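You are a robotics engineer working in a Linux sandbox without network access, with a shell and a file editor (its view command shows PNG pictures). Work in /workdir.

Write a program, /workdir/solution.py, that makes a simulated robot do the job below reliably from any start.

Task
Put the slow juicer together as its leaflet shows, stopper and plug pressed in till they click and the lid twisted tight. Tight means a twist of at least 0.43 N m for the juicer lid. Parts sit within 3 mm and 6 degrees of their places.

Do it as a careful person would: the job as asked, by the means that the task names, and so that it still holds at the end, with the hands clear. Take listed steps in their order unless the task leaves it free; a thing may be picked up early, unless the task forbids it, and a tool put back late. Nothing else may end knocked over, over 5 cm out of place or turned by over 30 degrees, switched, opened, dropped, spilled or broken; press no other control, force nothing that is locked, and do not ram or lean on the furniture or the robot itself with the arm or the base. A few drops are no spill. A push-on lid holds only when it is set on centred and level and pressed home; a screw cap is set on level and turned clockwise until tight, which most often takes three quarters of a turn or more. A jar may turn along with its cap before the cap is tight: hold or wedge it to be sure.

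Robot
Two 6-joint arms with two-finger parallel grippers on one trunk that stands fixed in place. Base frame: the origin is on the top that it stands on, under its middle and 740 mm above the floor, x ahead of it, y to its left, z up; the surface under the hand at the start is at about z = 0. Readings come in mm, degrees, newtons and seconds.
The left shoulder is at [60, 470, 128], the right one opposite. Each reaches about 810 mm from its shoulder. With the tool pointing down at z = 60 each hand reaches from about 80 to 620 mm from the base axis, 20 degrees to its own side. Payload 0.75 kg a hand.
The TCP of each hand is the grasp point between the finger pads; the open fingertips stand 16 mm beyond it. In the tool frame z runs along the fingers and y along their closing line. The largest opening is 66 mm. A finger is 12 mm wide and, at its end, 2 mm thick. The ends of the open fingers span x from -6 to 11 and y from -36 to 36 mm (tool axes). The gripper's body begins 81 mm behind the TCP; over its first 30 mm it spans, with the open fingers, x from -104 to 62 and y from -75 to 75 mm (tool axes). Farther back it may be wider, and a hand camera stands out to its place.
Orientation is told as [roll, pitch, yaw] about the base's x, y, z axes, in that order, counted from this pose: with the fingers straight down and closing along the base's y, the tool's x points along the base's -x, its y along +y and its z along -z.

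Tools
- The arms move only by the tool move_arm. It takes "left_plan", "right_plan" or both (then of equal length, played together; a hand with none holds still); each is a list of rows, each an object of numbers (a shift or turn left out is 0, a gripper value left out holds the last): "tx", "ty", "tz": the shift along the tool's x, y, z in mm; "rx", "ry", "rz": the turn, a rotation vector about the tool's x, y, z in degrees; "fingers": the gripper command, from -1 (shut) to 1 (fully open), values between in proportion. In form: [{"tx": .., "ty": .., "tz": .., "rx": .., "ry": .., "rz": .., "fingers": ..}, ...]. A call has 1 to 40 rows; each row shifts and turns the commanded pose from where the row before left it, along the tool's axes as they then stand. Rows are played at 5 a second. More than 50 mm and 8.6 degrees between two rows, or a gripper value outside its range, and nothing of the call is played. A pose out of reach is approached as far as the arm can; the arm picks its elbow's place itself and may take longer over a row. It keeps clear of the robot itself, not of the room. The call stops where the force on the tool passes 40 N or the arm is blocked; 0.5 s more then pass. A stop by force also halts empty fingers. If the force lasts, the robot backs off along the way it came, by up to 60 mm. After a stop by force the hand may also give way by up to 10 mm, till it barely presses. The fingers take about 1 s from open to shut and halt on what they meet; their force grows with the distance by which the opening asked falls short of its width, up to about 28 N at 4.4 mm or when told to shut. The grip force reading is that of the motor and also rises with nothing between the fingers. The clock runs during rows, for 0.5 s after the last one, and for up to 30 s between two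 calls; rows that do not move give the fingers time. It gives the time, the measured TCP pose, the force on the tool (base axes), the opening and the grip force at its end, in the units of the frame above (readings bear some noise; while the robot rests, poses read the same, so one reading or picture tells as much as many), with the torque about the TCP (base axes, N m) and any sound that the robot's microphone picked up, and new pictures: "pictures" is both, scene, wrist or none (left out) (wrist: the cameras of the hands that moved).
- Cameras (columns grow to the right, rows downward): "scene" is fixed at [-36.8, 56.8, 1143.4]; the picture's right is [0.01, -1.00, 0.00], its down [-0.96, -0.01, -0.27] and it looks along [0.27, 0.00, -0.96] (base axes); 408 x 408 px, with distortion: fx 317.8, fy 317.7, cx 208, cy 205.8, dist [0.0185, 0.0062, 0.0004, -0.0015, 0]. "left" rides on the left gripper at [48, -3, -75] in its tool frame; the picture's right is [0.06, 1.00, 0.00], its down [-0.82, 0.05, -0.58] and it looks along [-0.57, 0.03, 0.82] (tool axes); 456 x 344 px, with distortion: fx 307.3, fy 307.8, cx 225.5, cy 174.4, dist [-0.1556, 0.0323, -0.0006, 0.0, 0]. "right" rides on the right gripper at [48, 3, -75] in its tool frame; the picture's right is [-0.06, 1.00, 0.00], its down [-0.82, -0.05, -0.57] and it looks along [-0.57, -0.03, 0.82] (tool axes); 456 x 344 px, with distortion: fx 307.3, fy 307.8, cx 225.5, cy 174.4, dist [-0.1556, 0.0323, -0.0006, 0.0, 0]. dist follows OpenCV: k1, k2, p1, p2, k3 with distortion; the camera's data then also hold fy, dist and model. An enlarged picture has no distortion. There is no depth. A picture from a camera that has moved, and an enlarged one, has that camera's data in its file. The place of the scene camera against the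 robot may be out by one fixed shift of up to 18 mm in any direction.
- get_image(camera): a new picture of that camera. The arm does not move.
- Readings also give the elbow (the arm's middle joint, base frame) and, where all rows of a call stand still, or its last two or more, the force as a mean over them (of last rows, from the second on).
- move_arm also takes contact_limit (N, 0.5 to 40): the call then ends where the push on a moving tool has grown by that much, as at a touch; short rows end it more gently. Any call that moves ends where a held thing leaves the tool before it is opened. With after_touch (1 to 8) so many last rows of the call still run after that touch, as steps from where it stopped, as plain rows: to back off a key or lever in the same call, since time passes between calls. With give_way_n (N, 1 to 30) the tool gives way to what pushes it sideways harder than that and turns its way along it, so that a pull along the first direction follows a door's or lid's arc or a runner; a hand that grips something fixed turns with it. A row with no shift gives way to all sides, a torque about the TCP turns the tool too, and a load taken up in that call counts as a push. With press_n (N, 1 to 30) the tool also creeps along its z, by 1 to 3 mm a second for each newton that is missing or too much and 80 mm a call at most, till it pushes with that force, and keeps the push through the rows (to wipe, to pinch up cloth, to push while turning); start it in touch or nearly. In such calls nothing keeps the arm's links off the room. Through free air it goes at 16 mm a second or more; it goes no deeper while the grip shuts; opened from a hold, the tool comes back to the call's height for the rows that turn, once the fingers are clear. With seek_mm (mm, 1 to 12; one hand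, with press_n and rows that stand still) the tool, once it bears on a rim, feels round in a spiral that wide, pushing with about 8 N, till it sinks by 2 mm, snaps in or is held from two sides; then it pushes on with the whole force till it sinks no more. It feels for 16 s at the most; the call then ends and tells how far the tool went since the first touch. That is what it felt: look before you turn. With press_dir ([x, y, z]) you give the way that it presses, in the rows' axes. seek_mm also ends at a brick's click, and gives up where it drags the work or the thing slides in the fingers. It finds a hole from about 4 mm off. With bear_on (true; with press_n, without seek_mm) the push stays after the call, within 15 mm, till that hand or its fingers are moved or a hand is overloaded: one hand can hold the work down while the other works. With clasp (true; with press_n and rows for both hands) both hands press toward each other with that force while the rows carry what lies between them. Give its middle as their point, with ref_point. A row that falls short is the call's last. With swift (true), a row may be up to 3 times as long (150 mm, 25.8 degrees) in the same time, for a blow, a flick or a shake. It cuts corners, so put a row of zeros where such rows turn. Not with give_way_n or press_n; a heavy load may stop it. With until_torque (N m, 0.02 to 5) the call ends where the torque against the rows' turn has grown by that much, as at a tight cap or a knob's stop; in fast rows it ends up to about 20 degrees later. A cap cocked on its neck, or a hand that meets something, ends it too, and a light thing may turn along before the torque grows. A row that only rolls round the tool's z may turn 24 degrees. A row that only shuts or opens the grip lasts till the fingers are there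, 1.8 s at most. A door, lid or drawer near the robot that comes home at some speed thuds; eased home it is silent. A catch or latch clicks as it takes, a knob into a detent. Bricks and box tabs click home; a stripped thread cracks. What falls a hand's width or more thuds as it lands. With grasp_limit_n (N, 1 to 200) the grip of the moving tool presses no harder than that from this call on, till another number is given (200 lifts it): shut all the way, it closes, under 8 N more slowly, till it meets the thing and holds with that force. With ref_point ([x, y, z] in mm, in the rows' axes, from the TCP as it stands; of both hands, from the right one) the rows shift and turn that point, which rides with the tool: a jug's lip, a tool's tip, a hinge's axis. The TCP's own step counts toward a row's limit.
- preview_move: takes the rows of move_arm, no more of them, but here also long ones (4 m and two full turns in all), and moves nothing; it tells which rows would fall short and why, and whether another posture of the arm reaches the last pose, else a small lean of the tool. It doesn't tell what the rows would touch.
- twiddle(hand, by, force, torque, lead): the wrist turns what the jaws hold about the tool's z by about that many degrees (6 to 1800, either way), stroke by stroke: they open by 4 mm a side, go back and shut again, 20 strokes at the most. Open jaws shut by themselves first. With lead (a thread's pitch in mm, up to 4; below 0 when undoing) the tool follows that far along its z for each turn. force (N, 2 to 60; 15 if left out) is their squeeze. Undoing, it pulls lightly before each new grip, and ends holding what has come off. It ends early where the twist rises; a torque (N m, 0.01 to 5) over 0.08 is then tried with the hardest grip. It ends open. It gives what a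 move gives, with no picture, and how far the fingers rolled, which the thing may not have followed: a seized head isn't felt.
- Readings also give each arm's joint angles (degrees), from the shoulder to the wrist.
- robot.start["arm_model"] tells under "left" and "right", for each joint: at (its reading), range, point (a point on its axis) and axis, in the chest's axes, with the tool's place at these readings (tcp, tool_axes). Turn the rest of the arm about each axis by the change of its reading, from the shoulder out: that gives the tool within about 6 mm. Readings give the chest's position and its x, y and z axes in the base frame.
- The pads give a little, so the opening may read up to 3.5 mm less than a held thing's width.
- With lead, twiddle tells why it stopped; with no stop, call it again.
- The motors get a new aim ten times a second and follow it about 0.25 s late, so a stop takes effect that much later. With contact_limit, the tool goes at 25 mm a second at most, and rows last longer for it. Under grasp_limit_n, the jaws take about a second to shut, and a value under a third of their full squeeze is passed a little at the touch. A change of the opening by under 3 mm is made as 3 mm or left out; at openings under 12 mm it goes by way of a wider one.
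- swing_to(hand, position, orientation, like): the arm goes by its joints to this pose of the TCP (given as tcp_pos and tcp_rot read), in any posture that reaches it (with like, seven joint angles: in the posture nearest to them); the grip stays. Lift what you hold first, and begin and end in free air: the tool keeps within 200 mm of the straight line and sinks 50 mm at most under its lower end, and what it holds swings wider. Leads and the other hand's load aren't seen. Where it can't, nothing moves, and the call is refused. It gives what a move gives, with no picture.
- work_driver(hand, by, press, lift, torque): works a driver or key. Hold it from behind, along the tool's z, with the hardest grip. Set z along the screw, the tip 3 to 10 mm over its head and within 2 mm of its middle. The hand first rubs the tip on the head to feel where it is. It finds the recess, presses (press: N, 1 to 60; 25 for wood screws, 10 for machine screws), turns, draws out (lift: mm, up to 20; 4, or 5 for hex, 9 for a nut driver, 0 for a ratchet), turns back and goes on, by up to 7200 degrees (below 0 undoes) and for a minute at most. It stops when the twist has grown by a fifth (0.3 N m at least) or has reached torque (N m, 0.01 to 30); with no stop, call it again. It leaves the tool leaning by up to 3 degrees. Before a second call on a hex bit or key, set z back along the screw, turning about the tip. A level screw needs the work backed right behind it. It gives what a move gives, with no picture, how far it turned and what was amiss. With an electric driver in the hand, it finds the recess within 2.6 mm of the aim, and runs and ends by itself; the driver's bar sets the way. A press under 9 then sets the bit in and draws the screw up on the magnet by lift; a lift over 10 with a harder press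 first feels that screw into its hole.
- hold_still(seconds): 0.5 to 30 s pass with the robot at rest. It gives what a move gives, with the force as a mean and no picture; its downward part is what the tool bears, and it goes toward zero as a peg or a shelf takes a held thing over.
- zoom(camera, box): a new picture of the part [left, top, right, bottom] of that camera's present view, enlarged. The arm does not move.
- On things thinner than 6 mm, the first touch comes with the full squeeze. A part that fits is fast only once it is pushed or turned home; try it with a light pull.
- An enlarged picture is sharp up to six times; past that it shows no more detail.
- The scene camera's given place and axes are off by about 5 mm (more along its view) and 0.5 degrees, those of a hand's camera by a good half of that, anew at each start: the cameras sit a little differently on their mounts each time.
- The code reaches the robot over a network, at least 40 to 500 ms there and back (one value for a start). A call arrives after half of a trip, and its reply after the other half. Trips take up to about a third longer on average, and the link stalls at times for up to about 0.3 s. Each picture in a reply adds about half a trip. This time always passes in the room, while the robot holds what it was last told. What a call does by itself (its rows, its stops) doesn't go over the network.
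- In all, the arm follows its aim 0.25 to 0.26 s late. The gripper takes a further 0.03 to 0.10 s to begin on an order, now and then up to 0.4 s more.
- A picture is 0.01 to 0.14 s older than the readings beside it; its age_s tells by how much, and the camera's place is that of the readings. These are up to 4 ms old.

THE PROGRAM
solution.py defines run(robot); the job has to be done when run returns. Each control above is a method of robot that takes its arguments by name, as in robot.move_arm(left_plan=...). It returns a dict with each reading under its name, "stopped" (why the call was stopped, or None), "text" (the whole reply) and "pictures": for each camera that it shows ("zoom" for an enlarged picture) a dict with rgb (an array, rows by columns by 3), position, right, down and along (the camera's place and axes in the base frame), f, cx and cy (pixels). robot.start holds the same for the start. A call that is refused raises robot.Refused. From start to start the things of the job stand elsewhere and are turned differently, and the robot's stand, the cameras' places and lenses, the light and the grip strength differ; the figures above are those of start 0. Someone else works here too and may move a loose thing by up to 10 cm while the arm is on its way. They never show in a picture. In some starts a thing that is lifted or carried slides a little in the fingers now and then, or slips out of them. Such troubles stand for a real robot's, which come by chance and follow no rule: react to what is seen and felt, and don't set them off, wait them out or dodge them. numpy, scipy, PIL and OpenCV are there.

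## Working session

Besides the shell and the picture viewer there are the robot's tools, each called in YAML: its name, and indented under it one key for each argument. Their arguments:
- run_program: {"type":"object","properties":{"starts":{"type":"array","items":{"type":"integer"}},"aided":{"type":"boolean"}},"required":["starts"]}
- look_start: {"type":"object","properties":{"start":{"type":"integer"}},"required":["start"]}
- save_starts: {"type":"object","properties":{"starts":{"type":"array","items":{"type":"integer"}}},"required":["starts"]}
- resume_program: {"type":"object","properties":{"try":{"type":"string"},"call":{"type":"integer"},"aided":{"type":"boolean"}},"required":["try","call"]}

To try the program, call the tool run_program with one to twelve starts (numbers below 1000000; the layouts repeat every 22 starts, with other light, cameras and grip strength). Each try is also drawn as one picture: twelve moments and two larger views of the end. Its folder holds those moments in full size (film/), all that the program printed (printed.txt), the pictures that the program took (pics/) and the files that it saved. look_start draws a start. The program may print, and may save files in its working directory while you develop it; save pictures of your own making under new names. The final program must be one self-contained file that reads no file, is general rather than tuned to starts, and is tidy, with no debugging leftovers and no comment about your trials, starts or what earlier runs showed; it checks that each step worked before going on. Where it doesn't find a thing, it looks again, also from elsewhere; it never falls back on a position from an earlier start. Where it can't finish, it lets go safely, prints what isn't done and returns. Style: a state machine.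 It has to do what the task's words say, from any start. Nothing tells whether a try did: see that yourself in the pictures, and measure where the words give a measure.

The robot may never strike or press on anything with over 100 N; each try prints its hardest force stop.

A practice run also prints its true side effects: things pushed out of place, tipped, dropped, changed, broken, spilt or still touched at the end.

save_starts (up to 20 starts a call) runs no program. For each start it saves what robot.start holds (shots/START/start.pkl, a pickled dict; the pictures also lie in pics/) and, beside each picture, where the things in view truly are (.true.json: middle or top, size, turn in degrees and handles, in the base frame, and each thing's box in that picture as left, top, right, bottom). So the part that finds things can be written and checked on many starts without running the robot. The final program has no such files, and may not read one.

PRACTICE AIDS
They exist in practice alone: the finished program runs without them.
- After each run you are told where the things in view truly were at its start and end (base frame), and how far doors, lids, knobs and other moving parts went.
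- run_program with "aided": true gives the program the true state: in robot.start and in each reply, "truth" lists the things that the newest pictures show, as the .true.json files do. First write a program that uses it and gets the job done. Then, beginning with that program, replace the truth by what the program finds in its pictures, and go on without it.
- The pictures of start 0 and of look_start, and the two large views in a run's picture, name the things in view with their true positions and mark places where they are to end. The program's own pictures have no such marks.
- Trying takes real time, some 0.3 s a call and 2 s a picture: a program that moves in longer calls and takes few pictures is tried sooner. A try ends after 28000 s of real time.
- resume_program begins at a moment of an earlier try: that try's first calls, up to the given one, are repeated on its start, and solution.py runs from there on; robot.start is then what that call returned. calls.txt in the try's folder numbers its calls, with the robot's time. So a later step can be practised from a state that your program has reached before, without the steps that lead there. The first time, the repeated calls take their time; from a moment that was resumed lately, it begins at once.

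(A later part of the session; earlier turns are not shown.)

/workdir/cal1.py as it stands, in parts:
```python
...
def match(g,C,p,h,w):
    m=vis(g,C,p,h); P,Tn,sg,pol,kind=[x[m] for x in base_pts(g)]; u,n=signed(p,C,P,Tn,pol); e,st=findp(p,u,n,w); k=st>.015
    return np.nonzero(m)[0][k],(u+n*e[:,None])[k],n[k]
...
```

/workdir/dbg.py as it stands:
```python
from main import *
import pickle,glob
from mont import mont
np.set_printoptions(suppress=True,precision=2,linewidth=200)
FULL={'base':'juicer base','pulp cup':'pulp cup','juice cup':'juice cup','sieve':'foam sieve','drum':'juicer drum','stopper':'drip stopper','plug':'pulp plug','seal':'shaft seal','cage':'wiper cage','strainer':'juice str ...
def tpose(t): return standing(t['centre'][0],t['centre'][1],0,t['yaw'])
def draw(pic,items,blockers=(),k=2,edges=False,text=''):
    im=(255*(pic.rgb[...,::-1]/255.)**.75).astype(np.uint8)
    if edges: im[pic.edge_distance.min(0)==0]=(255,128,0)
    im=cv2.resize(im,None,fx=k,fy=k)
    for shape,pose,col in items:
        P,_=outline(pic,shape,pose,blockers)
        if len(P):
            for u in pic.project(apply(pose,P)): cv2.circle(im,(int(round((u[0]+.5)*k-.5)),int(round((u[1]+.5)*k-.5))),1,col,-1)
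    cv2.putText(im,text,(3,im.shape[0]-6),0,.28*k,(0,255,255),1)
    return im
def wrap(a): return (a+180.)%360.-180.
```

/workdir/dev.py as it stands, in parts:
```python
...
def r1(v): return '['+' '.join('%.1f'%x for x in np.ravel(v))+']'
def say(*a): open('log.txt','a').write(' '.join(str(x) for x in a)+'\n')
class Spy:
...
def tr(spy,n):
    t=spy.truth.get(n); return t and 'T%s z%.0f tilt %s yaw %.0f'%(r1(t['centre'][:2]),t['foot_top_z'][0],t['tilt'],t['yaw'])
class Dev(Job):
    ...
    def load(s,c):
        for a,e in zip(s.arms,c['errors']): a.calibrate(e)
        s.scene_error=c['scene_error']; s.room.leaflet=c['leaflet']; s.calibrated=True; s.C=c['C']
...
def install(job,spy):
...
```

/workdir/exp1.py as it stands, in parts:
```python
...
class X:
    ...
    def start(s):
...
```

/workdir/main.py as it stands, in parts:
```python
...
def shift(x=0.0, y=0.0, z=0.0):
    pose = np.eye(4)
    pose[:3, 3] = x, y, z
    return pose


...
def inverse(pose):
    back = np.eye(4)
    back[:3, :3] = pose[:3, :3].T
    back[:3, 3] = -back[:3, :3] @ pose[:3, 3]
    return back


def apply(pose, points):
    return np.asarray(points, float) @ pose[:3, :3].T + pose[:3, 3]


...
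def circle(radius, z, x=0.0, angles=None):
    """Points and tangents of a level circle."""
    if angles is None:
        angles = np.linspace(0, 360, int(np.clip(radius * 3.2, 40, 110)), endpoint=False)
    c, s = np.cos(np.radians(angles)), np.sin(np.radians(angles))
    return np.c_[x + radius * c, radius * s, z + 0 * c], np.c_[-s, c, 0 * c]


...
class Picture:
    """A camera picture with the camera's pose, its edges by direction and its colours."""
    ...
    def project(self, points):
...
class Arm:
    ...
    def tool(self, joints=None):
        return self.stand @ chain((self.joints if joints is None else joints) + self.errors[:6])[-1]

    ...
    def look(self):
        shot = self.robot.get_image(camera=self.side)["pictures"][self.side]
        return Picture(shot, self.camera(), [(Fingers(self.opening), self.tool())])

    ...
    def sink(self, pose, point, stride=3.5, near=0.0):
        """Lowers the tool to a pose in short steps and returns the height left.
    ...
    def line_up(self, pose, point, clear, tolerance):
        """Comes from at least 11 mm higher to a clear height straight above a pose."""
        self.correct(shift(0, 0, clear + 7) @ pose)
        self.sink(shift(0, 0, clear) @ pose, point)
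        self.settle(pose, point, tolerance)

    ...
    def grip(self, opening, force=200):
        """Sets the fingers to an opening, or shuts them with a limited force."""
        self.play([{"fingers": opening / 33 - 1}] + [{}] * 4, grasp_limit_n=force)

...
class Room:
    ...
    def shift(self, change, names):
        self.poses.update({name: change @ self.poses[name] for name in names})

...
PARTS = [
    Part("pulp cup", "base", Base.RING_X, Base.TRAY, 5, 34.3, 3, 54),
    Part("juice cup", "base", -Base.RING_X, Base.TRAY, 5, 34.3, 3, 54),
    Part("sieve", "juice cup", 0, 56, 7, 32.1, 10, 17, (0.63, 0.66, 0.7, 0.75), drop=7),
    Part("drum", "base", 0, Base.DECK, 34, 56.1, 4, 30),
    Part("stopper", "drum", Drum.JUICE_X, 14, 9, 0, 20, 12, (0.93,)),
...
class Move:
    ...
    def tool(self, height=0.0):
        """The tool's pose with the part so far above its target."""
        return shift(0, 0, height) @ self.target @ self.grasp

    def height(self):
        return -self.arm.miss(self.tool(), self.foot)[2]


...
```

run_program:
  starts: [27,28,29,33,44,7,9,2]
  aided: true

```text
start 27: the program ran to its end; ended at 216 s after 114 calls; force stops 0; side effects: none; picture: runs/040_start27/film.png
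truly, at the start (base frame, mm): juicer base middle [285.0, -52.0, 69.0], turned -93.0 degrees; juice cup middle [261.0, -330.0, 35.0], turned -107.0 degrees; pulp cup middle [242.0, -459.0, 35.0], turned 1.0 degrees; foam sieve middle [75.0, -294.0, 12.0], turned 123.0 degrees; juicer drum middle [460.0, 116.0, 25.0], turned -84.0 degrees; shaft seal middle [445.0, -127.0, 5.0], turned -67.0 degrees; wiper cage middle [387.0, -355.0, 28.0], turned -90.0 degrees; juice strainer middle [525.0, -365.0, 33.0], turned 171.0 degrees; juicer auger middle [353.0, -486.0, 35.0], turned 125.0 degrees; feed hopper middle [455.0, -229.0, 18.0], turned -95.0 degrees; food pusher middle [104.0, 128.0, 40.0], turned -88.0 degrees; drip stopper middle [120.0, -31.0, 11.0], turned 37.0 degrees; pulp plug middle [83.0, -102.0, 11.0], turned -142.0 degrees; juicer lid middle [235.0, 268.0, 46.0], turned -169.0 degrees; puzzle slider middle [325.0, 480.0, 14.0], turned -90.0 degrees; locking bone middle [235.0, 480.0, 11.0], turned -90.0 degrees
truly, at the end (base frame, mm): juicer base middle [285.0, -52.0, 69.0], turned -93.0 degrees; juice cup middle [261.0, -330.0, 35.0], turned -107.0 degrees; pulp cup middle [242.0, -459.0, 35.0], turned 1.0 degrees; foam sieve middle [75.0, -294.0, 12.0], turned 123.0 degrees; juicer drum middle [460.0, 116.0, 25.0], turned -84.0 degrees; shaft seal middle [284.0, -51.0, 110.0], turned -33.0 degrees; wiper cage middle [387.0, -355.0, 28.0], turned -90.0 degrees; juice strainer middle [525.0, -365.0, 33.0], turned 171.0 degrees; juicer auger middle [353.0, -486.0, 35.0], turned 125.0 degrees; feed hopper middle [455.0, -229.0, 18.0], turned -95.0 degrees; food pusher middle [104.0, 128.0, 40.0], turned -88.0 degrees; drip stopper middle [120.0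, -31.0, 11.0], turned 37.0 degrees; pulp plug middle [83.0, -102.0, 11.0], turned -142.0 degrees; juicer lid middle [235.0, 268.0, 46.0], turned -169.0 degrees; puzzle board middle [310.0, 810.0, 33.0], turned -90.0 degrees; juicer leaflet middle [634.0, -70.0, 133.0], turned -90.0 degrees

start 28: the program ran to its end; ended at 186 s after 90 calls; force stops 0; side effects: none; picture: runs/040_start28/film.png
truly, at the start (base frame, mm): juicer base middle [308.0, -78.0, 69.0], turned -95.0 degrees; juice cup middle [243.0, -341.0, 35.0], turned -164.0 degrees; pulp cup middle [266.0, -469.0, 35.0], turned -45.0 degrees; foam sieve middle [73.0, -282.0, 12.0], turned 161.0 degrees; juicer drum middle [452.0, 251.0, 25.0], turned -89.0 degrees; shaft seal middle [168.0, 23.0, 5.0], turned 114.0 degrees; wiper cage middle [380.0, -338.0, 28.0], turned -90.0 degrees; juice strainer middle [582.0, -396.0, 33.0], turned 74.0 degrees; juicer auger middle [456.0, -447.0, 35.0], turned 132.0 degrees; feed hopper middle [463.0, -217.0, 18.0], turned -88.0 degrees; food pusher middle [461.0, -81.0, 40.0], turned -88.0 degrees; drip stopper middle [115.0, -6.0, 11.0], turned 151.0 degrees; pulp plug middle [77.0, -107.0, 11.0], turned 120.0 degrees; juicer lid middle [231.0, 205.0, 46.0], turned 80.0 degrees; puzzle slider middle [325.0, 480.0, 14.0], turned -90.0 degrees; locking bone middle [235.0, 480.0, 11.0], turned -90.0 degrees
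truly, at the end (base frame, mm): juicer base middle [308.0, -78.0, 69.0], turned -95.0 degrees; juice cup middle [243.0, -341.0, 35.0], turned -164.0 degrees; pulp cup middle [266.0, -469.0, 35.0], turned -45.0 degrees; foam sieve middle [73.0, -282.0, 12.0], turned 161.0 degrees; juicer drum middle [452.0, 251.0, 25.0], turned -89.0 degrees; shaft seal middle [309.0, -78.0, 110.0], turned 92.0 degrees; wiper cage middle [380.0, -338.0, 28.0], turned -90.0 degrees; juice strainer middle [582.0, -396.0, 33.0], turned 74.0 degrees; juicer auger middle [456.0, -447.0, 35.0], turned 132.0 degrees; feed hopper middle [463.0, -217.0, 18.0], turned -88.0 degrees; food pusher middle [461.0, -81.0, 40.0], turned -88.0 degrees; drip stopper middle [115.0, -6.0, 11.0], turned 151.0 degrees; pulp plug middle [77.0, -107.0, 11.0], turned 120.0 degrees; juicer lid middle [231.0, 205.0, 46.0], turned 80.0 degrees; puzzle board middle [310.0, 810.0, 33.0], turned -90.0 degrees; juicer leaflet middle [634.0, -70.0, 133.0], turned -90.0 degrees

start 29: the program ran to its end; ended at 152 s after 80 calls; force stops 0; side effects: none; picture: runs/040_start29/film.png
truly, at the start (base frame, mm): juicer base middle [348.0, -46.0, 69.0], turned -87.0 degrees; juice cup middle [297.0, -338.0, 35.0], turned -91.0 degrees; pulp cup middle [313.0, -457.0, 35.0], turned -117.0 degrees; foam sieve middle [108.0, -203.0, 12.0], turned 71.0 degrees; juicer drum middle [515.0, 170.0, 25.0], turned -87.0 degrees; shaft seal middle [128.0, 64.0, 5.0], turned -92.0 degrees; wiper cage middle [478.0, -370.0, 28.0], turned -91.0 degrees; juice strainer middle [521.0, -48.0, 33.0], turned 21.0 degrees; juicer auger middle [618.0, -402.0, 35.0], turned 68.0 degrees; feed hopper middle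 [515.0, -206.0, 18.0], turned -76.0 degrees; food pusher middle [203.0, 36.0, 40.0], turned 2.0 degrees; drip stopper middle [231.0, -187.0, 11.0], turned -174.0 degrees; pulp plug middle [226.0, 107.0, 11.0], turned -62.0 degrees; juicer lid middle [343.0, 314.0, 46.0], turned 128.0 degrees; puzzle slider middle [375.0, 480.0, 14.0], turned -90.0 degrees; puzzle slider middle [375.0, 565.0, 14.0], turned -90.0 degrees
truly, at the end (base frame, mm): juicer base middle [348.0, -46.0, 69.0], turned -87.0 degrees; juice cup middle [297.0, -338.0, 35.0], turned -91.0 degrees; pulp cup middle [313.0, -457.0, 35.0], turned -117.0 degrees; foam sieve middle [108.0, -203.0, 12.0], turned 71.0 degrees; juicer drum middle [515.0, 170.0, 25.0], turned -87.0 degrees; shaft seal middle [349.0, -46.0, 110.0], turned -71.0 degrees; wiper cage middle [478.0, -370.0, 28.0], turned -91.0 degrees; juice strainer middle [521.0, -48.0, 33.0], turned 21.0 degrees; juicer auger middle [618.0, -402.0, 35.0], turned 68.0 degrees; feed hopper middle [515.0, -206.0, 18.0], turned -76.0 degrees; food pusher middle [203.0, 36.0, 40.0], turned 2.0 degrees; drip stopper middle [231.0, -187.0, 11.0], turned -174.0 degrees; pulp plug middle [226.0, 107.0, 11.0], turned -62.0 degrees; juicer lid middle [343.0, 314.0, 46.0], turned 128.0 degrees; puzzle board middle [360.0, 810.0, 33.0], turned -90.0 degrees; juicer leaflet middle [688.0, -57.0, 133.0], turned -90.0 degrees

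start 33: the program ran to its end; ended at 217 s after 132 calls; force stops 0; side effects: none; picture: runs/040_start33/film.png
truly, at the start (base frame, mm): juicer base middle [316.0, -68.0, 69.0], turned -88.0 degrees; juice cup middle [201.0, -364.0, 35.0], turned -13.0 degrees; pulp cup middle [205.0, -494.0, 35.0], turned -75.0 degrees; foam sieve middle [139.0, -177.0, 12.0], turned 162.0 degrees; juicer drum middle [475.0, 190.0, 25.0], turned -90.0 degrees; shaft seal middle [146.0, -57.0, 5.0], turned -68.0 degrees; wiper cage middle [386.0, -331.0, 28.0], turned -106.0 degrees; juice strainer middle [650.0, -369.0, 33.0], turned 115.0 degrees; juicer auger middle [389.0, -454.0, 35.0], turned 111.0 degrees; feed hopper middle [475.0, -200.0, 18.0], turned -90.0 degrees; food pusher middle [142.0, 31.0, 40.0], turned 45.0 degrees; drip stopper middle [471.0, -40.0, 11.0], turned -68.0 degrees; pulp plug middle [284.0, -353.0, 11.0], turned -167.0 degrees; juicer lid middle [149.0, 243.0, 46.0], turned 113.0 degrees; puzzle slider middle [325.0, 480.0, 14.0], turned -90.0 degrees; locking bone middle [235.0, 480.0, 11.0], turned -90.0 degrees
truly, at the end (base frame, mm): juicer base middle [316.0, -68.0, 69.0], turned -88.0 degrees; juice cup middle [201.0, -364.0, 35.0], turned -13.0 degrees; foam sieve middle [139.0, -177.0, 12.0], turned 162.0 degrees; juicer drum middle [475.0, 190.0, 25.0], turned -90.0 degrees; shaft seal middle [317.0, -68.0, 110.0], turned -102.0 degrees; wiper cage middle [386.0, -331.0, 28.0], turned -106.0 degrees; juice strainer middle [650.0, -369.0, 33.0], turned 115.0 degrees; juicer auger middle [389.0, -454.0, 35.0], turned 111.0 degrees; feed hopper middle [475.0, -200.0, 18.0], turned -90.0 degrees; food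 pusher middle [142.0, 31.0, 40.0], turned 45.0 degrees; juicer lid middle [149.0, 243.0, 46.0], turned 113.0 degrees; puzzle board middle [310.0, 810.0, 33.0], turned -90.0 degrees; juicer leaflet middle [634.0, -70.0, 133.0], turned -90.0 degrees; hiding cup middle [465.0, 840.0, 21.0], turned -90.0 degrees; hiding cup middle [465.0, 920.0, 21.0], turned -90.0 degrees; wheel knob middle [465.0, 660.0, 11.0], turned -90.0 degrees

start 44: the program ran to its end; ended at 173 s after 98 calls; force stops 0; side effects: none; picture: runs/040_start44/film.png
truly, at the start (base frame, mm): juicer base middle [320.0, -70.0, 69.0], turned -90.0 degrees; juice cup middle [201.0, -329.0, 35.0], turned 66.0 degrees; pulp cup middle [373.0, -517.0, 35.0], turned -116.0 degrees; foam sieve middle [182.0, 53.0, 12.0], turned 157.0 degrees; juicer drum middle [475.0, 190.0, 25.0], turned -90.0 degrees; shaft seal middle [165.0, -175.0, 5.0], turned 178.0 degrees; wiper cage middle [381.0, -342.0, 28.0], turned -76.0 degrees; juice strainer middle [469.0, -19.0, 33.0], turned -74.0 degrees; juicer auger middle [530.0, -404.0, 35.0], turned 69.0 degrees; feed hopper middle [469.0, -199.0, 18.0], turned -90.0 degrees; food pusher middle [142.0, -114.0, 40.0], turned 36.0 degrees; drip stopper middle [136.0, 168.0, 11.0], turned 76.0 degrees; pulp plug middle [163.0, -227.0, 11.0], turned 69.0 degrees; juicer lid middle [327.0, 261.0, 46.0], turned -6.0 degrees; puzzle slider middle [325.0, 480.0, 14.0], turned -90.0 degrees; puzzle wheel middle [445.0, 535.0, 11.0], turned -90.0 degrees
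truly, at the end (base frame, mm): juicer base middle [320.0, -70.0, 69.0], turned -90.0 degrees; juice cup middle [201.0, -329.0, 35.0], turned 66.0 degrees; pulp cup middle [373.0, -517.0, 35.0], turned -116.0 degrees; foam sieve middle [182.0, 53.0, 12.0], turned 157.0 degrees; juicer drum middle [475.0, 190.0, 25.0], turned -90.0 degrees; shaft seal middle [320.0, -69.0, 110.0], turned 171.0 degrees; wiper cage middle [381.0, -342.0, 28.0], turned -76.0 degrees; juice strainer middle [469.0, -19.0, 33.0], turned -74.0 degrees; juicer auger middle [530.0, -404.0, 35.0], turned 69.0 degrees; feed hopper middle [469.0, -199.0, 18.0], turned -90.0 degrees; food pusher middle [142.0, -114.0, 40.0], turned 36.0 degrees; drip stopper middle [136.0, 168.0, 11.0], turned 76.0 degrees; pulp plug middle [163.0, -227.0, 11.0], turned 69.0 degrees; juicer lid middle [327.0, 261.0, 46.0], turned -6.0 degrees; puzzle board middle [310.0, 810.0, 33.0], turned -90.0 degrees; juicer leaflet middle [634.0, -70.0, 133.0], turned -90.0 degrees

start 7: the program ran to its end; ended at 262 s after 151 calls; force stops 0; side effects: none; picture: runs/040_start7/film.png
truly, at the start (base frame, mm): juicer base middle [348.0, -46.0, 69.0], turned -87.0 degrees; juice cup middle [297.0, -338.0, 35.0], turned -91.0 degrees; pulp cup middle [313.0, -457.0, 35.0], turned -117.0 degrees; foam sieve middle [108.0, -203.0, 12.0], turned 71.0 degrees; juicer drum middle [515.0, 170.0, 25.0], turned -87.0 degrees; shaft seal middle [128.0, 64.0, 5.0], turned -92.0 degrees; wiper cage middle [478.0, -370.0, 28.0], turned -91.0 degrees; juice strainer middle [521.0, -48.0, 33.0], turned 21.0 degrees; juicer auger middle [618.0, -402.0, 35.0], turned 68.0 degrees; feed hopper middle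 [515.0, -206.0, 18.0], turned -76.0 degrees; food pusher middle [203.0, 36.0, 40.0], turned 2.0 degrees; drip stopper middle [231.0, -187.0, 11.0], turned -174.0 degrees; pulp plug middle [226.0, 107.0, 11.0], turned -62.0 degrees; juicer lid middle [343.0, 314.0, 46.0], turned 128.0 degrees; juicer leaflet middle [688.0, -57.0, 133.0], turned -90.0 degrees
truly, at the end (base frame, mm): juicer base middle [348.0, -46.0, 69.0], turned -87.0 degrees; juice cup middle [297.0, -338.0, 35.0], turned -91.0 degrees; pulp cup middle [313.0, -457.0, 35.0], turned -117.0 degrees; foam sieve middle [108.0, -203.0, 12.0], turned 71.0 degrees; juicer drum middle [515.0, 170.0, 25.0], turned -87.0 degrees; shaft seal middle [349.0, -45.0, 110.0], turned -53.0 degrees; wiper cage middle [478.0, -370.0, 28.0], turned -91.0 degrees; juice strainer middle [521.0, -48.0, 33.0], turned 21.0 degrees; juicer auger middle [618.0, -402.0, 35.0], turned 68.0 degrees; feed hopper middle [515.0, -206.0, 18.0], turned -76.0 degrees; food pusher middle [203.0, 36.0, 40.0], turned 2.0 degrees; drip stopper middle [231.0, -187.0, 11.0], turned -174.0 degrees; pulp plug middle [226.0, 107.0, 11.0], turned -62.0 degrees; juicer lid middle [343.0, 314.0, 46.0], turned 128.0 degrees; juicer leaflet middle [688.0, -57.0, 133.0], turned -90.0 degrees

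start 9: the program ran to its end; ended at 171 s after 85 calls; force stops 0; side effects: none; picture: runs/040_start9/film.png
truly, at the start (base frame, mm): juicer base middle [361.0, -65.0, 69.0], turned -90.0 degrees; juice cup middle [267.0, -417.0, 35.0], turned -94.0 degrees; pulp cup middle [516.0, -340.0, 35.0], turned -160.0 degrees; foam sieve middle [217.0, -182.0, 12.0], turned 110.0 degrees; juicer drum middle [521.0, 203.0, 25.0], turned -90.0 degrees; shaft seal middle [228.0, -43.0, 5.0], turned -127.0 degrees; wiper cage middle [490.0, -500.0, 28.0], turned -118.0 degrees; juice strainer middle [649.0, -372.0, 33.0], turned 163.0 degrees; juicer auger middle [290.0, -329.0, 35.0], turned -88.0 degrees; feed hopper middle [514.0, -227.0, 18.0], turned -92.0 degrees; food pusher middle [307.0, 162.0, 40.0], turned -153.0 degrees; drip stopper middle [155.0, 61.0, 11.0], turned -20.0 degrees; pulp plug middle [245.0, 94.0, 11.0], turned 128.0 degrees; juicer lid middle [357.0, 317.0, 46.0], turned 116.0 degrees; locking bone middle [285.0, 480.0, 11.0], turned -90.0 degrees; puzzle slider middle [375.0, 480.0, 14.0], turned -90.0 degrees
truly, at the end (base frame, mm): juicer base middle [361.0, -65.0, 69.0], turned -90.0 degrees; juice cup middle [267.0, -417.0, 35.0], turned -94.0 degrees; pulp cup middle [516.0, -340.0, 35.0], turned -160.0 degrees; foam sieve middle [217.0, -182.0, 12.0], turned 110.0 degrees; juicer drum middle [521.0, 203.0, 25.0], turned -90.0 degrees; shaft seal middle [361.0, -65.0, 110.0], turned -87.0 degrees; wiper cage middle [490.0, -500.0, 28.0], turned -118.0 degrees; juice strainer middle [649.0, -372.0, 33.0], turned 163.0 degrees; juicer auger middle [290.0, -329.0, 35.0], turned -88.0 degrees; feed hopper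 middle [514.0, -227.0, 18.0], turned -92.0 degrees; food pusher middle [307.0, 162.0, 40.0], turned -153.0 degrees; drip stopper middle [155.0, 61.0, 11.0], turned -20.0 degrees; pulp plug middle [245.0, 94.0, 11.0], turned 128.0 degrees; juicer lid middle [357.0, 317.0, 46.0], turned 116.0 degrees; puzzle board middle [360.0, 810.0, 33.0], turned -90.0 degrees; juicer leaflet middle [684.0, -70.0, 133.0], turned -90.0 degrees

start 2: the program ran to its end; ended at 188 s after 99 calls; force stops 0; side effects: none; picture: runs/040_start2/film.png
truly, at the start (base frame, mm): juicer base middle [370.0, -70.0, 69.0], turned -90.0 degrees; juice cup middle [185.0, -383.0, 35.0], turned 1.0 degrees; pulp cup middle [291.0, -330.0, 35.0], turned 14.0 degrees; foam sieve middle [221.0, -174.0, 12.0], turned -157.0 degrees; juicer drum middle [525.0, 190.0, 25.0], turned -90.0 degrees; shaft seal middle [518.0, -45.0, 5.0], turned -54.0 degrees; wiper cage middle [457.0, -325.0, 28.0], turned -94.0 degrees; juice strainer middle [636.0, -415.0, 33.0], turned 118.0 degrees; juicer auger middle [493.0, -447.0, 35.0], turned -176.0 degrees; feed hopper middle [525.0, -200.0, 18.0], turned -90.0 degrees; food pusher middle [104.0, 69.0, 40.0], turned -53.0 degrees; drip stopper middle [498.0, -106.0, 11.0], turned 148.0 degrees; pulp plug middle [237.0, -11.0, 11.0], turned -87.0 degrees; juicer lid middle [346.0, 214.0, 46.0], turned 169.0 degrees; locking bone middle [285.0, 480.0, 11.0], turned -90.0 degrees; puzzle slider middle [375.0, 480.0, 14.0], turned -90.0 degrees
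truly, at the end (base frame, mm): juicer base middle [370.0, -70.0, 69.0], turned -90.0 degrees; juice cup middle [185.0, -383.0, 35.0], turned 1.0 degrees; pulp cup middle [291.0, -330.0, 35.0], turned 14.0 degrees; foam sieve middle [221.0, -174.0, 12.0], turned -157.0 degrees; juicer drum middle [525.0, 190.0, 25.0], turned -90.0 degrees; shaft seal middle [371.0, -70.0, 110.0], turned -22.0 degrees; wiper cage middle [457.0, -325.0, 28.0], turned -94.0 degrees; juice strainer middle [636.0, -415.0, 33.0], turned 118.0 degrees; juicer auger middle [493.0, -447.0, 35.0], turned -176.0 degrees; feed hopper middle [525.0, -200.0, 18.0], turned -90.0 degrees; food pusher middle [104.0, 69.0, 40.0], turned -53.0 degrees; drip stopper middle [498.0, -106.0, 11.0], turned 148.0 degrees; pulp plug middle [237.0, -11.0, 11.0], turned -87.0 degrees; juicer lid middle [346.0, 214.0, 46.0], turned 169.0 degrees; feeder cover middle [200.0, -715.0, 15.0], turned -90.0 degrees; nectar basin middle [200.0, -950.0, 34.0], turned -90.0 degrees
```

```bash
cd /workdir; cat > tmp/b14.py <<'EOF'
import sys,re
for d in sys.argv[1:]:
    out=d[-7:]+':'; on=False
    for l in open(d+'/log.txt'):
        l=l.strip()
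        if l.startswith('#### ERR') : on=True; out+=' err'+l[8:]; continue
        if l.startswith('== seal') and 'ERR' not in open(d+'/log.txt').read(): on=True
        if l.startswith('== cage'): break
        if not on: continue
        m=re.match(r'look seal (FAILED)? ?sup ([\d.]+).* at \[(.*?)\] z([\d.-]+) tilt ([\d.]+) T\[(.*?)\] z(\d+) tilt (\d+)',l)
        if m: out+=' L(%s%s z%s t%s/%s)'%(m[1] or '',m[2],m[4],m[5],m[8]); continue
        m=re.match(r'\[\d+\] press (\d+) tips \[(.*?)\] elbow \d+ \[.*?\] ([\d.]+)',l)
        if m: out+=' p%s:%s/o%.0f'%(m[1],m[2].split()[2],float(m[3])); continue
        m=re.match(r'\[\d+\] come_down +[-\d.]* ?(?:foot )?\[(.*?)\]',l)
        if m: out+=' d[%s]'%m[1]; continue
        m=re.match(r'\[\d+\] MOVED seal .* \[.* (\d+).0\] (\d+)',l)
        if m: out+=' m%s/%s'%(m[1],m[2]); continue
        if l.startswith('>'): out+='\n   '+l.split()[1]
        if 'TROUBLE' in l or 'stopped' in l: out+=' !'+l[:70]
    print(out)
EOF
python tmp/b14.py runs/040_*
```

```text
_start2: err [0.4 0.7] d[-0.4 -0.5 -0.3] L(0.74 z132.0 t2.9/3)
   level_seal d[-0.0 -0.1 2.1] m134/3 p14:28.0/o12 m110/1 p24:4.2/o12 L(0.62 z120.7 t10.9/1) !TROUBLE verify the seal is 5.7 mm beside and 10.7 mm above its place, 
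   recover
   survey L(0.54 z123.3 t13.1/1) L(FAILED0.44 z122.3 t13.1/1) !TROUBLE grasp the seal is not where it was
   give_up
start27: err [-0.5 0.6] d[0.4 0.7 3.5] L(0.82 z134.8 t3.0/6)
   level_seal d[0.2 -0.3 4.8] m136/18 p14:32.4/o12 p20:31.8/o12 p24:31.0/o12 m134/17 L(0.80 z130.4 t14.7/16)
   level_seal d[0.3 -0.4 1.9] p14:29.2/o12 m132/2 p20:26.4/o12 m129/2 p24:23.3/o12 L(0.85 z125.9 t4.4/2)
   push_seal d[-0.0 0.6 11.8] p12:22.6/o17 p16:22.5/o17 m127/1 p20:20.8/o17 m119/1 p23:13.3/o17 m110/1 p26:3.7/o17 p24:3.7/o17 L(0.79 z106.6 t3.6/1)
start28: err [-0.5 -0.6] d[-0.3 0.3 -0.0] L(0.88 z132.5 t2.3/3)
   level_seal d[-0.3 -0.0 1.5] p14:29.5/o12 m134/2 p20:27.8/o12 m123/3 p24:17.8/o12 L(0.77 z119.5 t3.9/3)
   push_seal m121/1 d[0.5 1.1 4.7] p12:15.0/o17 m111/1 p16:5.6/o17 p24:4.0/o17 L(0.76 z105.8 t2.4/0)
start29: err [-0.8 -0.2] d[0.5 0.1 0.5] L(0.84 z132.0 t10.0/12)
   level_seal d[-0.5 0.1 3.6] p14:31.2/o12 m120/2 p20:14.0/o13 m110/1 p24:4.5/o13 L(0.54 z122.2 t28.3/1)
   push_seal d[-0.0 0.2 -0.1] p24:4.2/o17 L(0.72 z107.1 t2.9/0)
start33: err [-0.7 0.4] d[0.8 0.2 -0.1] L(0.82 z132.9 t18.0/19)
   level_seal d[-0.2 -0.3 3.1] p14:30.7/o12 p20:30.4/o12 m134/18 p24:29.7/o12 L(0.82 z130.7 t15.0/16)
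   level_seal d[-0.1 -0.1 0.4] m110/0 p24:2.8/o13 L(FAILED0.47 z123.5 t10.4/0) !TROUBLE verify the seal doesn't show in its place
   recover
   survey
   search L(0.64 z107.1 t2.9/0) L(0.72 z106.1 t2.2/0)
   push_seal d[0.3 -0.3 -1.2] p24:2.6/o17 L(0.71 z106.2 t1.7/0)
start44: err [-0.4 -0.7] d[0.2 0.6 -0.3] L(0.83 z130.3 t2.0/2)
   level_seal d[-0.2 0.3 0.7] m110/0 p24:4.4/o12 L(FAILED0.42 z119.3 t18.4/0) !TROUBLE verify the seal doesn't show in its place
   recover
   survey
   search L(0.64 z106.4 t3.1/0) L(0.71 z106.5 t2.6/0)
   push_seal d[-0.9 0.5 -1.1] p24:4.4/o17 L(0.75 z106.4 t2.8/0)
_start7: err [0.7 0.3] d[-0.1 0.1 -3.1] L(0.80 z131.9 t26.7/27)
   level_seal d[0.1 0.1 4.3] p14:32.4/o12 p20:32.4/o12 p24:32.4/o12 L(0.76 z131.7 t27.7/28)
   level_seal d[0.3 0.0 4.3] p14:32.2/o12 p20:32.2/o12 p24:32.4/o12 L(0.74 z131.7 t24.9/25)
   level_seal d[-0.5 0.1 4.3] p14:31.7/o12 p20:31.8/o12 p24:30.9/o12 L(0.79 z130.7 t18.0/19)
   level_seal m134/19 d[0.0 -0.1 2.4] p14:29.8/o12 m132/2 p20:26.2/o12 m111/3 p24:5.3/o12 L(0.64 z118.1 t11.3/3)
   push_seal d[0.5 -0.3 -0.8] p24:4.4/o18 L(0.74 z106.6 t4.4/3)
_start9: err [-0.7 0.4] d[0.5 0.1 -1.2] L(0.82 z130.6 t9.2/11)
   level_seal d[0.3 0.1 0.5] m110/1 p24:4.2/o13 L(0.75 z110.9 t3.1/1)
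   push_seal d[0.4 0.1 -0.2] p24:3.7/o17 L(0.79 z106.3 t2.0/0)
```

```bash
cd /workdir
cat > exp15.py <<'EOF'
# seal placed again and again on the bare shaft with various grips/heights (practice only)
from dev import *
def run(robot,sets,err=0.5,seed=0,**opt):
    import dev; dev.T0=time.time()
    spy=Spy(robot); job=spy.job=Dev(spy); job.C=np.eye(4); job.until='seal'; job.__dict__.update(opt); install(job,spy)
    main.print=lambda *a: None
    rng=np.random.default_rng(int(abs(spy.start['pictures']['scene']['position'][1]))+seed)
    job.room.seated|={p.name for p in PARTS[:6]}
    todo=list(sets); part=PARTS[6]
    def lower():
        f,h=todo.pop(0); m=job.move; arm=m.arm
        a=rng.uniform(0,6.3); e=err*np.array([np.cos(a),np.sin(a)]); m.target=shift(*e,h-part.drop)@m.target
        o=arm.opening; arm.line_up(m.tool(),m.foot,32-h,0.4); arm.grip(0,f); arm.look(); t=spy.truth['seal']
        say('#### TRY f',f,'h',h,'open',o,arm.opening,'est z %.1f'%(m.height()+110+h),'true c',r1(t['centre']),t['tilt'])
        for _ in range(12):
            left=arm.sink(shift(0,0,max(0,m.height()-2.5))@m.tool(),m.foot); arm.look(); t=spy.truth['seal']
            say('####    z %.1f open %.1f true'%(m.height()+110+h,arm.opening),r1(t['centre']),t['tilt'])
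            if m.height()<0.8: break
        return job.release
    job.lower=lower
    job.judge=lambda: None
    verify=job.verify
    def verify1():
        job.troubles=0; r=verify(); say('#### GOT',tr(spy,'seal'),r1(spy.truth['seal']['centre'])); job.troubles=0
        return r if todo else None
    verify1.__name__='verify'; job.verify=verify1
    try: job.run()
    finally: say('END t %.0f real %.0f calls %d'%(spy.t,time.time()-dev.T0,spy.n))
EOF
cat > solution.py <<'EOF'
import sys; sys.path.insert(0,'/workdir')
import exp15
def run(robot):
    exp15.run(robot,[(2,25),(1,25),(3,25),(2,22),(1,22),(6,25),(2,20)])
EOF
```

```text
(no output)
```

run_program:
  starts: [7,33,27]
  aided: true

```text
start 7: the program ran to its end; ended at 733 s after 414 calls; force stops 0; side effects: none; picture: runs/041_start7/film.png
truly, at the start (base frame, mm): juicer base middle [348.0, -46.0, 69.0], turned -87.0 degrees; juice cup middle [297.0, -338.0, 35.0], turned -91.0 degrees; pulp cup middle [313.0, -457.0, 35.0], turned -117.0 degrees; foam sieve middle [108.0, -203.0, 12.0], turned 71.0 degrees; juicer drum middle [515.0, 170.0, 25.0], turned -87.0 degrees; shaft seal middle [128.0, 64.0, 5.0], turned -92.0 degrees; wiper cage middle [478.0, -370.0, 28.0], turned -91.0 degrees; juice strainer middle [521.0, -48.0, 33.0], turned 21.0 degrees; juicer auger middle [618.0, -402.0, 35.0], turned 68.0 degrees; feed hopper middle [515.0, -206.0, 18.0], turned -76.0 degrees; food pusher middle [203.0, 36.0, 40.0], turned 2.0 degrees; drip stopper middle [231.0, -187.0, 11.0], turned -174.0 degrees; pulp plug middle [226.0, 107.0, 11.0], turned -62.0 degrees; juicer lid middle [343.0, 314.0, 46.0], turned 128.0 degrees; juicer leaflet middle [688.0, -57.0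, 133.0], turned -90.0 degrees
truly, at the end (base frame, mm):

start 33: the program ran to its end; ended at 599 s after 255 calls; force stops 0; side effects: none; picture: runs/041_start33/film.png
truly, at the start (base frame, mm): juicer base middle [316.0, -68.0, 69.0], turned -88.0 degrees; juice cup middle [201.0, -364.0, 35.0], turned -13.0 degrees; pulp cup middle [205.0, -494.0, 35.0], turned -75.0 degrees; foam sieve middle [139.0, -177.0, 12.0], turned 162.0 degrees; juicer drum middle [475.0, 190.0, 25.0], turned -90.0 degrees; shaft seal middle [146.0, -57.0, 5.0], turned -68.0 degrees; wiper cage middle [386.0, -331.0, 28.0], turned -106.0 degrees; juice strainer middle [650.0, -369.0, 33.0], turned 115.0 degrees; juicer auger middle [389.0, -454.0, 35.0], turned 111.0 degrees; feed hopper middle [475.0, -200.0, 18.0], turned -90.0 degrees; food pusher middle [142.0, 31.0, 40.0], turned 45.0 degrees; drip stopper middle [471.0, -40.0, 11.0], turned -68.0 degrees; pulp plug middle [284.0, -353.0, 11.0], turned -167.0 degrees; juicer lid middle [149.0, 243.0, 46.0], turned 113.0 degrees; puzzle slider middle [325.0, 480.0, 14.0], turned -90.0 degrees; locking bone middle [235.0, 480.0, 11.0], turned -90.0 degrees
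truly, at the end (base frame, mm): juicer base middle [316.0, -68.0, 69.0], turned -88.0 degrees; juice cup middle [201.0, -364.0, 35.0], turned -13.0 degrees; pulp cup middle [205.0, -494.0, 35.0], turned -75.0 degrees; foam sieve middle [139.0, -177.0, 12.0], turned 162.0 degrees; juicer drum middle [475.0, 190.0, 25.0], turned -90.0 degrees; shaft seal middle [326.0, -60.0, 116.0], turned -30.0 degrees; wiper cage middle [386.0, -331.0, 28.0], turned -106.0 degrees; juice strainer middle [650.0, -369.0, 33.0], turned 115.0 degrees; juicer auger middle [389.0, -454.0, 35.0], turned 111.0 degrees; feed hopper middle [475.0, -200.0, 18.0], turned -90.0 degrees; food pusher middle [142.0, 31.0, 40.0], turned 45.0 degrees; drip stopper middle [471.0, -40.0, 11.0], turned -68.0 degrees; pulp plug middle [284.0, -353.0, 11.0], turned -167.0 degrees; juicer lid middle [149.0, 243.0, 46.0], turned 113.0 degrees; puzzle board middle [310.0, 810.0, 33.0], turned -90.0 degrees; feeder leaflet middle [429.0, -950.0, 133.0], turned -90.0 degrees

start 27: the program ran to its end; ended at 581 s after 291 calls; force stops 0; side effects: none; picture: runs/041_start27/film.png
truly, at the start (base frame, mm): juicer base middle [285.0, -52.0, 69.0], turned -93.0 degrees; juice cup middle [261.0, -330.0, 35.0], turned -107.0 degrees; pulp cup middle [242.0, -459.0, 35.0], turned 1.0 degrees; foam sieve middle [75.0, -294.0, 12.0], turned 123.0 degrees; juicer drum middle [460.0, 116.0, 25.0], turned -84.0 degrees; shaft seal middle [445.0, -127.0, 5.0], turned -67.0 degrees; wiper cage middle [387.0, -355.0, 28.0], turned -90.0 degrees; juice strainer middle [525.0, -365.0, 33.0], turned 171.0 degrees; juicer auger middle [353.0, -486.0, 35.0], turned 125.0 degrees; feed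 hopper middle [455.0, -229.0, 18.0], turned -95.0 degrees; food pusher middle [104.0, 128.0, 40.0], turned -88.0 degrees; drip stopper middle [120.0, -31.0, 11.0], turned 37.0 degrees; pulp plug middle [83.0, -102.0, 11.0], turned -142.0 degrees; juicer lid middle [235.0, 268.0, 46.0], turned -169.0 degrees; puzzle slider middle [325.0, 480.0, 14.0], turned -90.0 degrees; locking bone middle [235.0, 480.0, 11.0], turned -90.0 degrees
truly, at the end (base frame, mm):
```

```bash
cd /workdir; for d in runs/041_*; do echo $d; grep -h "####\|TROUBLE" $d/log.txt | sed 's/#### *//; s/\.0\b//g; s/ yaw -*[0-9]*//' | awk '/^TRY/{printf "\n%s",$0;next}{printf " |%s",$0}' | sed 's/true \[[0-9]* -*[0-9]* /[/g; s/ open / o/g'| cut -c1-420; echo; done
```

```text
runs/041_start27

TRY f 2 h 25 o19.9 20.8 est z 142 true c [284 -51 145] 3 |z 137 o20.8 [140] 3 |z 135.7 o22.5 [139] 3 |GOT T[285 -51] z133 tilt 3 [285 -51 139] | TROUBLE carry the seal doesn't show in the fingers | TROUBLE carry the seal doesn't show in the fingers
TRY f 1 h 25 o22.7 22.7 est z 140.2 true c [288 -38 134] 45 |z 134.6 o22.7 [128] 62 | TROUBLE verify the seal doesn't show in its place | TROUBLE carry the seal doesn't show in the fingers | TROUBLE grasp the seal is not where it was | TROUBLE carry the seal doesn't show in the fingers | TROUBLE grasp the seal has moved | TROUBLE carry the seal doesn't show in the fingers | TROUBLE carry the seal doesn't show in the 

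runs/041_start33

TRY f 2 h 25 o20.3 20.3 est z 143.3 true c [316 -68 145] 3 |z 139 o20.3 [141] 3 |z 136.2 o23.4 [139] 3 |z 135.6 o23.7 [139] 3 |GOT T[316 -68] z134 tilt 3 [316 -68 139]
TRY f 1 h 25 o22.6 22.6 est z 138.2 true c [323 -57 130] 67 |z 134.1 o22.6 [126] 85 | TROUBLE verify the seal doesn't show in its place | TROUBLE inspect the seal is not where it seemed to be | TROUBLE inspect the seal is not where it seemed to be | TROUBLE approach the seal is not where it was | TROUBLE inspect the seal is not where it seemed to be | TROUBLE inspect the seal is not where it seemed to be | TROUBLE ap

runs/041_start7

TRY f 2 h 25 o20.9 20.9 est z 140.5 true c [349 -45 142] 3 |z 138.3 o20.9 [140] 3 |z 136.3 o23.2 [139] 7 |z 133.7 o23.6 [138] 8 |GOT T[349 -45] z132 tilt 8 [349 -45 138]
TRY f 1 h 25 o22.4 22.4 est z 139.5 true c [356 -30 132] 1 |z 137.3 o22.4 [130] 0 |z 134.1 o22.4 [127] 0 | TROUBLE verify the seal doesn't show in its place
TRY f 3 h 25 o19.8 19.8 est z 141.6 true c [347 -46 141] 3 |z 139.4 o19.8 [139] 3 |z 136.5 o22.4 [138] 3 |z 134.5 o22.8 [137] 3 |GOT T[348 -46] z132 tilt 3 [348 -46 137] | TROUBLE grasp the right arm stopped in row 6 (right hand): the held thing left the tool; the commanded pose is now the measured one
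TRY f 2 h 22 o22.4 22.4 est z 141.9 true c [354 -34 135] 47 |z 139.8 o22.4 [133] 47 |z 135.6 o22.8 [128] 64 |z 128.7 o22.4 [121] 77 | TROUBLE verify the seal doesn't show in its place | TROUBLE carry the seal doesn't show in the fingers | TROUBLE carry the seal doesn't show in the fingers | TROUBLE carry the seal doesn't show in the fingers | TROUBLE carry the seal doesn't show in the fingers | TROUBLE carry the seal
```

```bash
cd /workdir; cat > tmp/t20.py <<'EOF'
import sys,glob,pickle; sys.path.insert(0,'/workdir')
from main import *
for d in sys.argv[1:]:
    print(d)
    for f in sorted(glob.glob(d+'/p*.pkl')):
        p=pickle.load(open(f,'rb'))
        if p['name']!='seal' or p['kind']!='look' or p['pose'][2,3]<124: continue
        T=p['fingers'][1]; P=p['pose']; B=p['poses']['base']
        z=T[:3,:3].T@P[:3,2]
        print(' ',f[-8:],'axis in tool',np.round(np.degrees(z[:2]),0),'world',np.round(np.degrees(P[:2,2]),0),'toolx',np.round(T[:3,0],2),'centre off',np.round(apply(P,(0,0,4.5))-B[:3,3],1),p['truth']['juicer shaft seal' if 0 else 'seal']['tilt'])
EOF
python tmp/t20.py runs/040_start27 runs/040_start7 runs/040_start33 runs/040_start29 runs/040_start9 runs/039_start27 runs/039_start29 runs/039_start44; ls runs/040_start7 | head -30; python - <<'EOF'
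import json,glob
print(open(glob.glob('/workdir/shots/0/pics/*scene*.true.json')[0]).read()[:100])
EOF
```

```text
runs/040_start27
  p007.pkl axis in tool [-2.  1.] world [-1.  3.] toolx [-0.28 -0.96  0.02] centre off [  0.3   0.8 139.3] 6
  p008.pkl axis in tool [-18.   0.] world [ 7. 13.] toolx [-0.47 -0.88 -0.06] centre off [1.000e-01 6.000e-01 1.348e+02] 16
  p009.pkl axis in tool [ 2. -1.] world [-1. -4.] toolx [-0.47 -0.88 -0.04] centre off [-1.000e-01  2.000e-01  1.304e+02] 2
runs/040_start7
  p007.pkl axis in tool [-31.  -1.] world [11. 23.] toolx [-0.42 -0.9  -0.11] centre off [  0.8   1.2 135.9] 27
  p008.pkl axis in tool [-30.   0.] world [11. 24.] toolx [-0.44 -0.9  -0.07] centre off [  1.1   1.3 135.7] 28
  p009.pkl axis in tool [-28.   0.] world [ 9. 22.] toolx [-0.42 -0.91 -0.07] centre off [  0.9   1.1 135.8] 25
  p010.pkl axis in tool [-21.  -1.] world [ 7. 16.] toolx [-0.39 -0.92 -0.07] centre off [  0.6   0.4 135. ] 19
runs/040_start33
  p007.pkl axis in tool [-14.  -1.] world [12. 13.] toolx [-0.66 -0.75  0.07] centre off [  0.8   1.2 137.2] 19
  p008.pkl axis in tool [-17.   2.] world [10. 11.] toolx [-0.69 -0.72 -0.05] centre off [  0.2   0.5 135.1] 16
runs/040_start29
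  p007.pkl axis in tool [-16.   1.] world [7. 7.] toolx [-0.65 -0.75 -0.12] centre off [  0.4   0.7 136.4] 12
runs/040_start9
  p007.pkl axis in tool [ 4. -0.] world [-9.  2.] toolx [ 0.94 -0.26  0.23] centre off [ -0.7   0.3 135. ] 11
runs/039_start27
  p041.pkl axis in tool [-9. -0.] world [ 2. 12.] toolx [-0.08 -1.    0.05] centre off [1.000e-01 9.000e-01 1.367e+02] 13
  p043.pkl axis in tool [-11.   1.] world [-0. 13.] toolx [ 0.05 -1.    0.04] centre off [  0.5   0.5 133.7] 14
runs/039_start29
  p042.pkl axis in tool [-11.   2.] world [-0.  5.] toolx [-0.44 -0.89 -0.12] centre off [  0.4   0.4 134.4] 28
  p048.pkl axis in tool [-14.   4.] world [ 5. 15.] toolx [-0.55 -0.84  0.01] centre off [  3.4   5.  131.6] 28
  p049.pkl axis in tool [-25.   3.] world [11. 23.] toolx [-0.55 -0.84  0.01] centre off [  1.2   1.8 134.9] 28
  p050.pkl axis in tool [-28.   0.] world [12. 24.] toolx [-0.44 -0.9  -0.04] centre off [  0.8   1.7 135.4] 28
  p065.pkl axis in tool [14.  5.] world [-11.  -9.] toolx [-0.54 -0.84  0.02] centre off [ -5.1  -4.2 138.9] 90
  p066.pkl axis in tool [13.  3.] world [-9. -9.] toolx [-0.54 -0.84  0.02] centre off [ -3.5  -2.4 136.4] 90
  p068.pkl axis in tool [4. 4.] world [ 2. -5.] toolx [ 0.84 -0.55 -0.  ] centre off [  6.9   1.4 132.5] 90
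  p079.pkl axis in tool [18.  1.] world [-10. -14.] toolx [-0.55 -0.84  0.01] centre off [ -3.8  -2.9 136.6] 90
  p080.pkl axis in tool [12.  7.] world [-12.  -6.] toolx [-0.55 -0.84  0.01] centre off [ -5.3  -5.4 140.5] 90
runs/039_start44
  p074.pkl axis in tool [-19.   1.] world [ 8. 10.] toolx [-0.54 -0.83 -0.12] centre off [ -0.2   0.5 132.3] 15
calls.txt
d001_find.jpg
d002_find.jpg
d003_seal_look.jpg
d004_seal_look.jpg
d005_seal_hold.jpg
d006_seal_hold.jpg
d007_seal_look.jpg
d008_seal_look.jpg
d009_seal_look.jpg
d010_seal_look.jpg
d011_seal_look.jpg
d012_seal_look.jpg
film
film.png
log.txt
p003.pkl
p004.pkl
p005.pkl
p006.pkl
p007.pkl
p008.pkl
p009.pkl
p010.pkl
p011.pkl
p012.pkl
pics
printed.txt
solution.py
{"time_s": 0.0, "things": [{"name": "juicer base", "centre": [320.0, -70.0, 69.0], "size": [360.0, 1
```

```bash
cd /workdir; cat > tmp/t21.py <<'EOF'
import sys,glob,pickle; sys.path.insert(0,'/workdir')
from main import *
out=[]
for f in ['runs/040_start7/p008.pkl','runs/040_start27/p008.pkl','runs/040_start33/p008.pkl']:
    p=pickle.load(open(f,'rb')); o,T=p['fingers']
    pic=Picture(dict(rgb=p['rgb'],f=p['focal'][0],fy=p['focal'][1],cx=p['centre'][0],cy=p['centre'][1],dist=p['lens']),p['cam'])
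    k=6; im=cv2.resize((255*(p['rgb']/255)**0.6).astype(np.uint8),None,fx=k,fy=k,interpolation=cv2.INTER_CUBIC)
    for s in(-1,1):
        for x in range(-8,13,2):
            u=(pic.project(apply(T,(x,s*o/2,16)))+.5)*k
            cv2.circle(im,tuple(u.astype(int)),3,(0,255,0) if x else (255,0,0),-1)
            if x%4==0 and s>0: cv2.putText(im,str(x),tuple((u+(-45,5)).astype(int)),0,.6,(255,255,0),2)
    c=((pic.project(apply(T,(2,0,16)))+.5)*k).astype(int); out.append(im[c[1]-260:c[1]+200,c[0]-420:c[0]+420])
    print(o,np.round((inverse(T)@p['cam'])[:3,3],1))
cv2.imwrite('tmp/m1.png',np.vstack(out)[...,::-1])
EOF
python tmp/t21.py
```

```text
29.6 [ 45.4   0.7 -73.3]
29.6 [ 47.    3.7 -72.5]
30.4 [ 45.9   2.3 -71.8]
```

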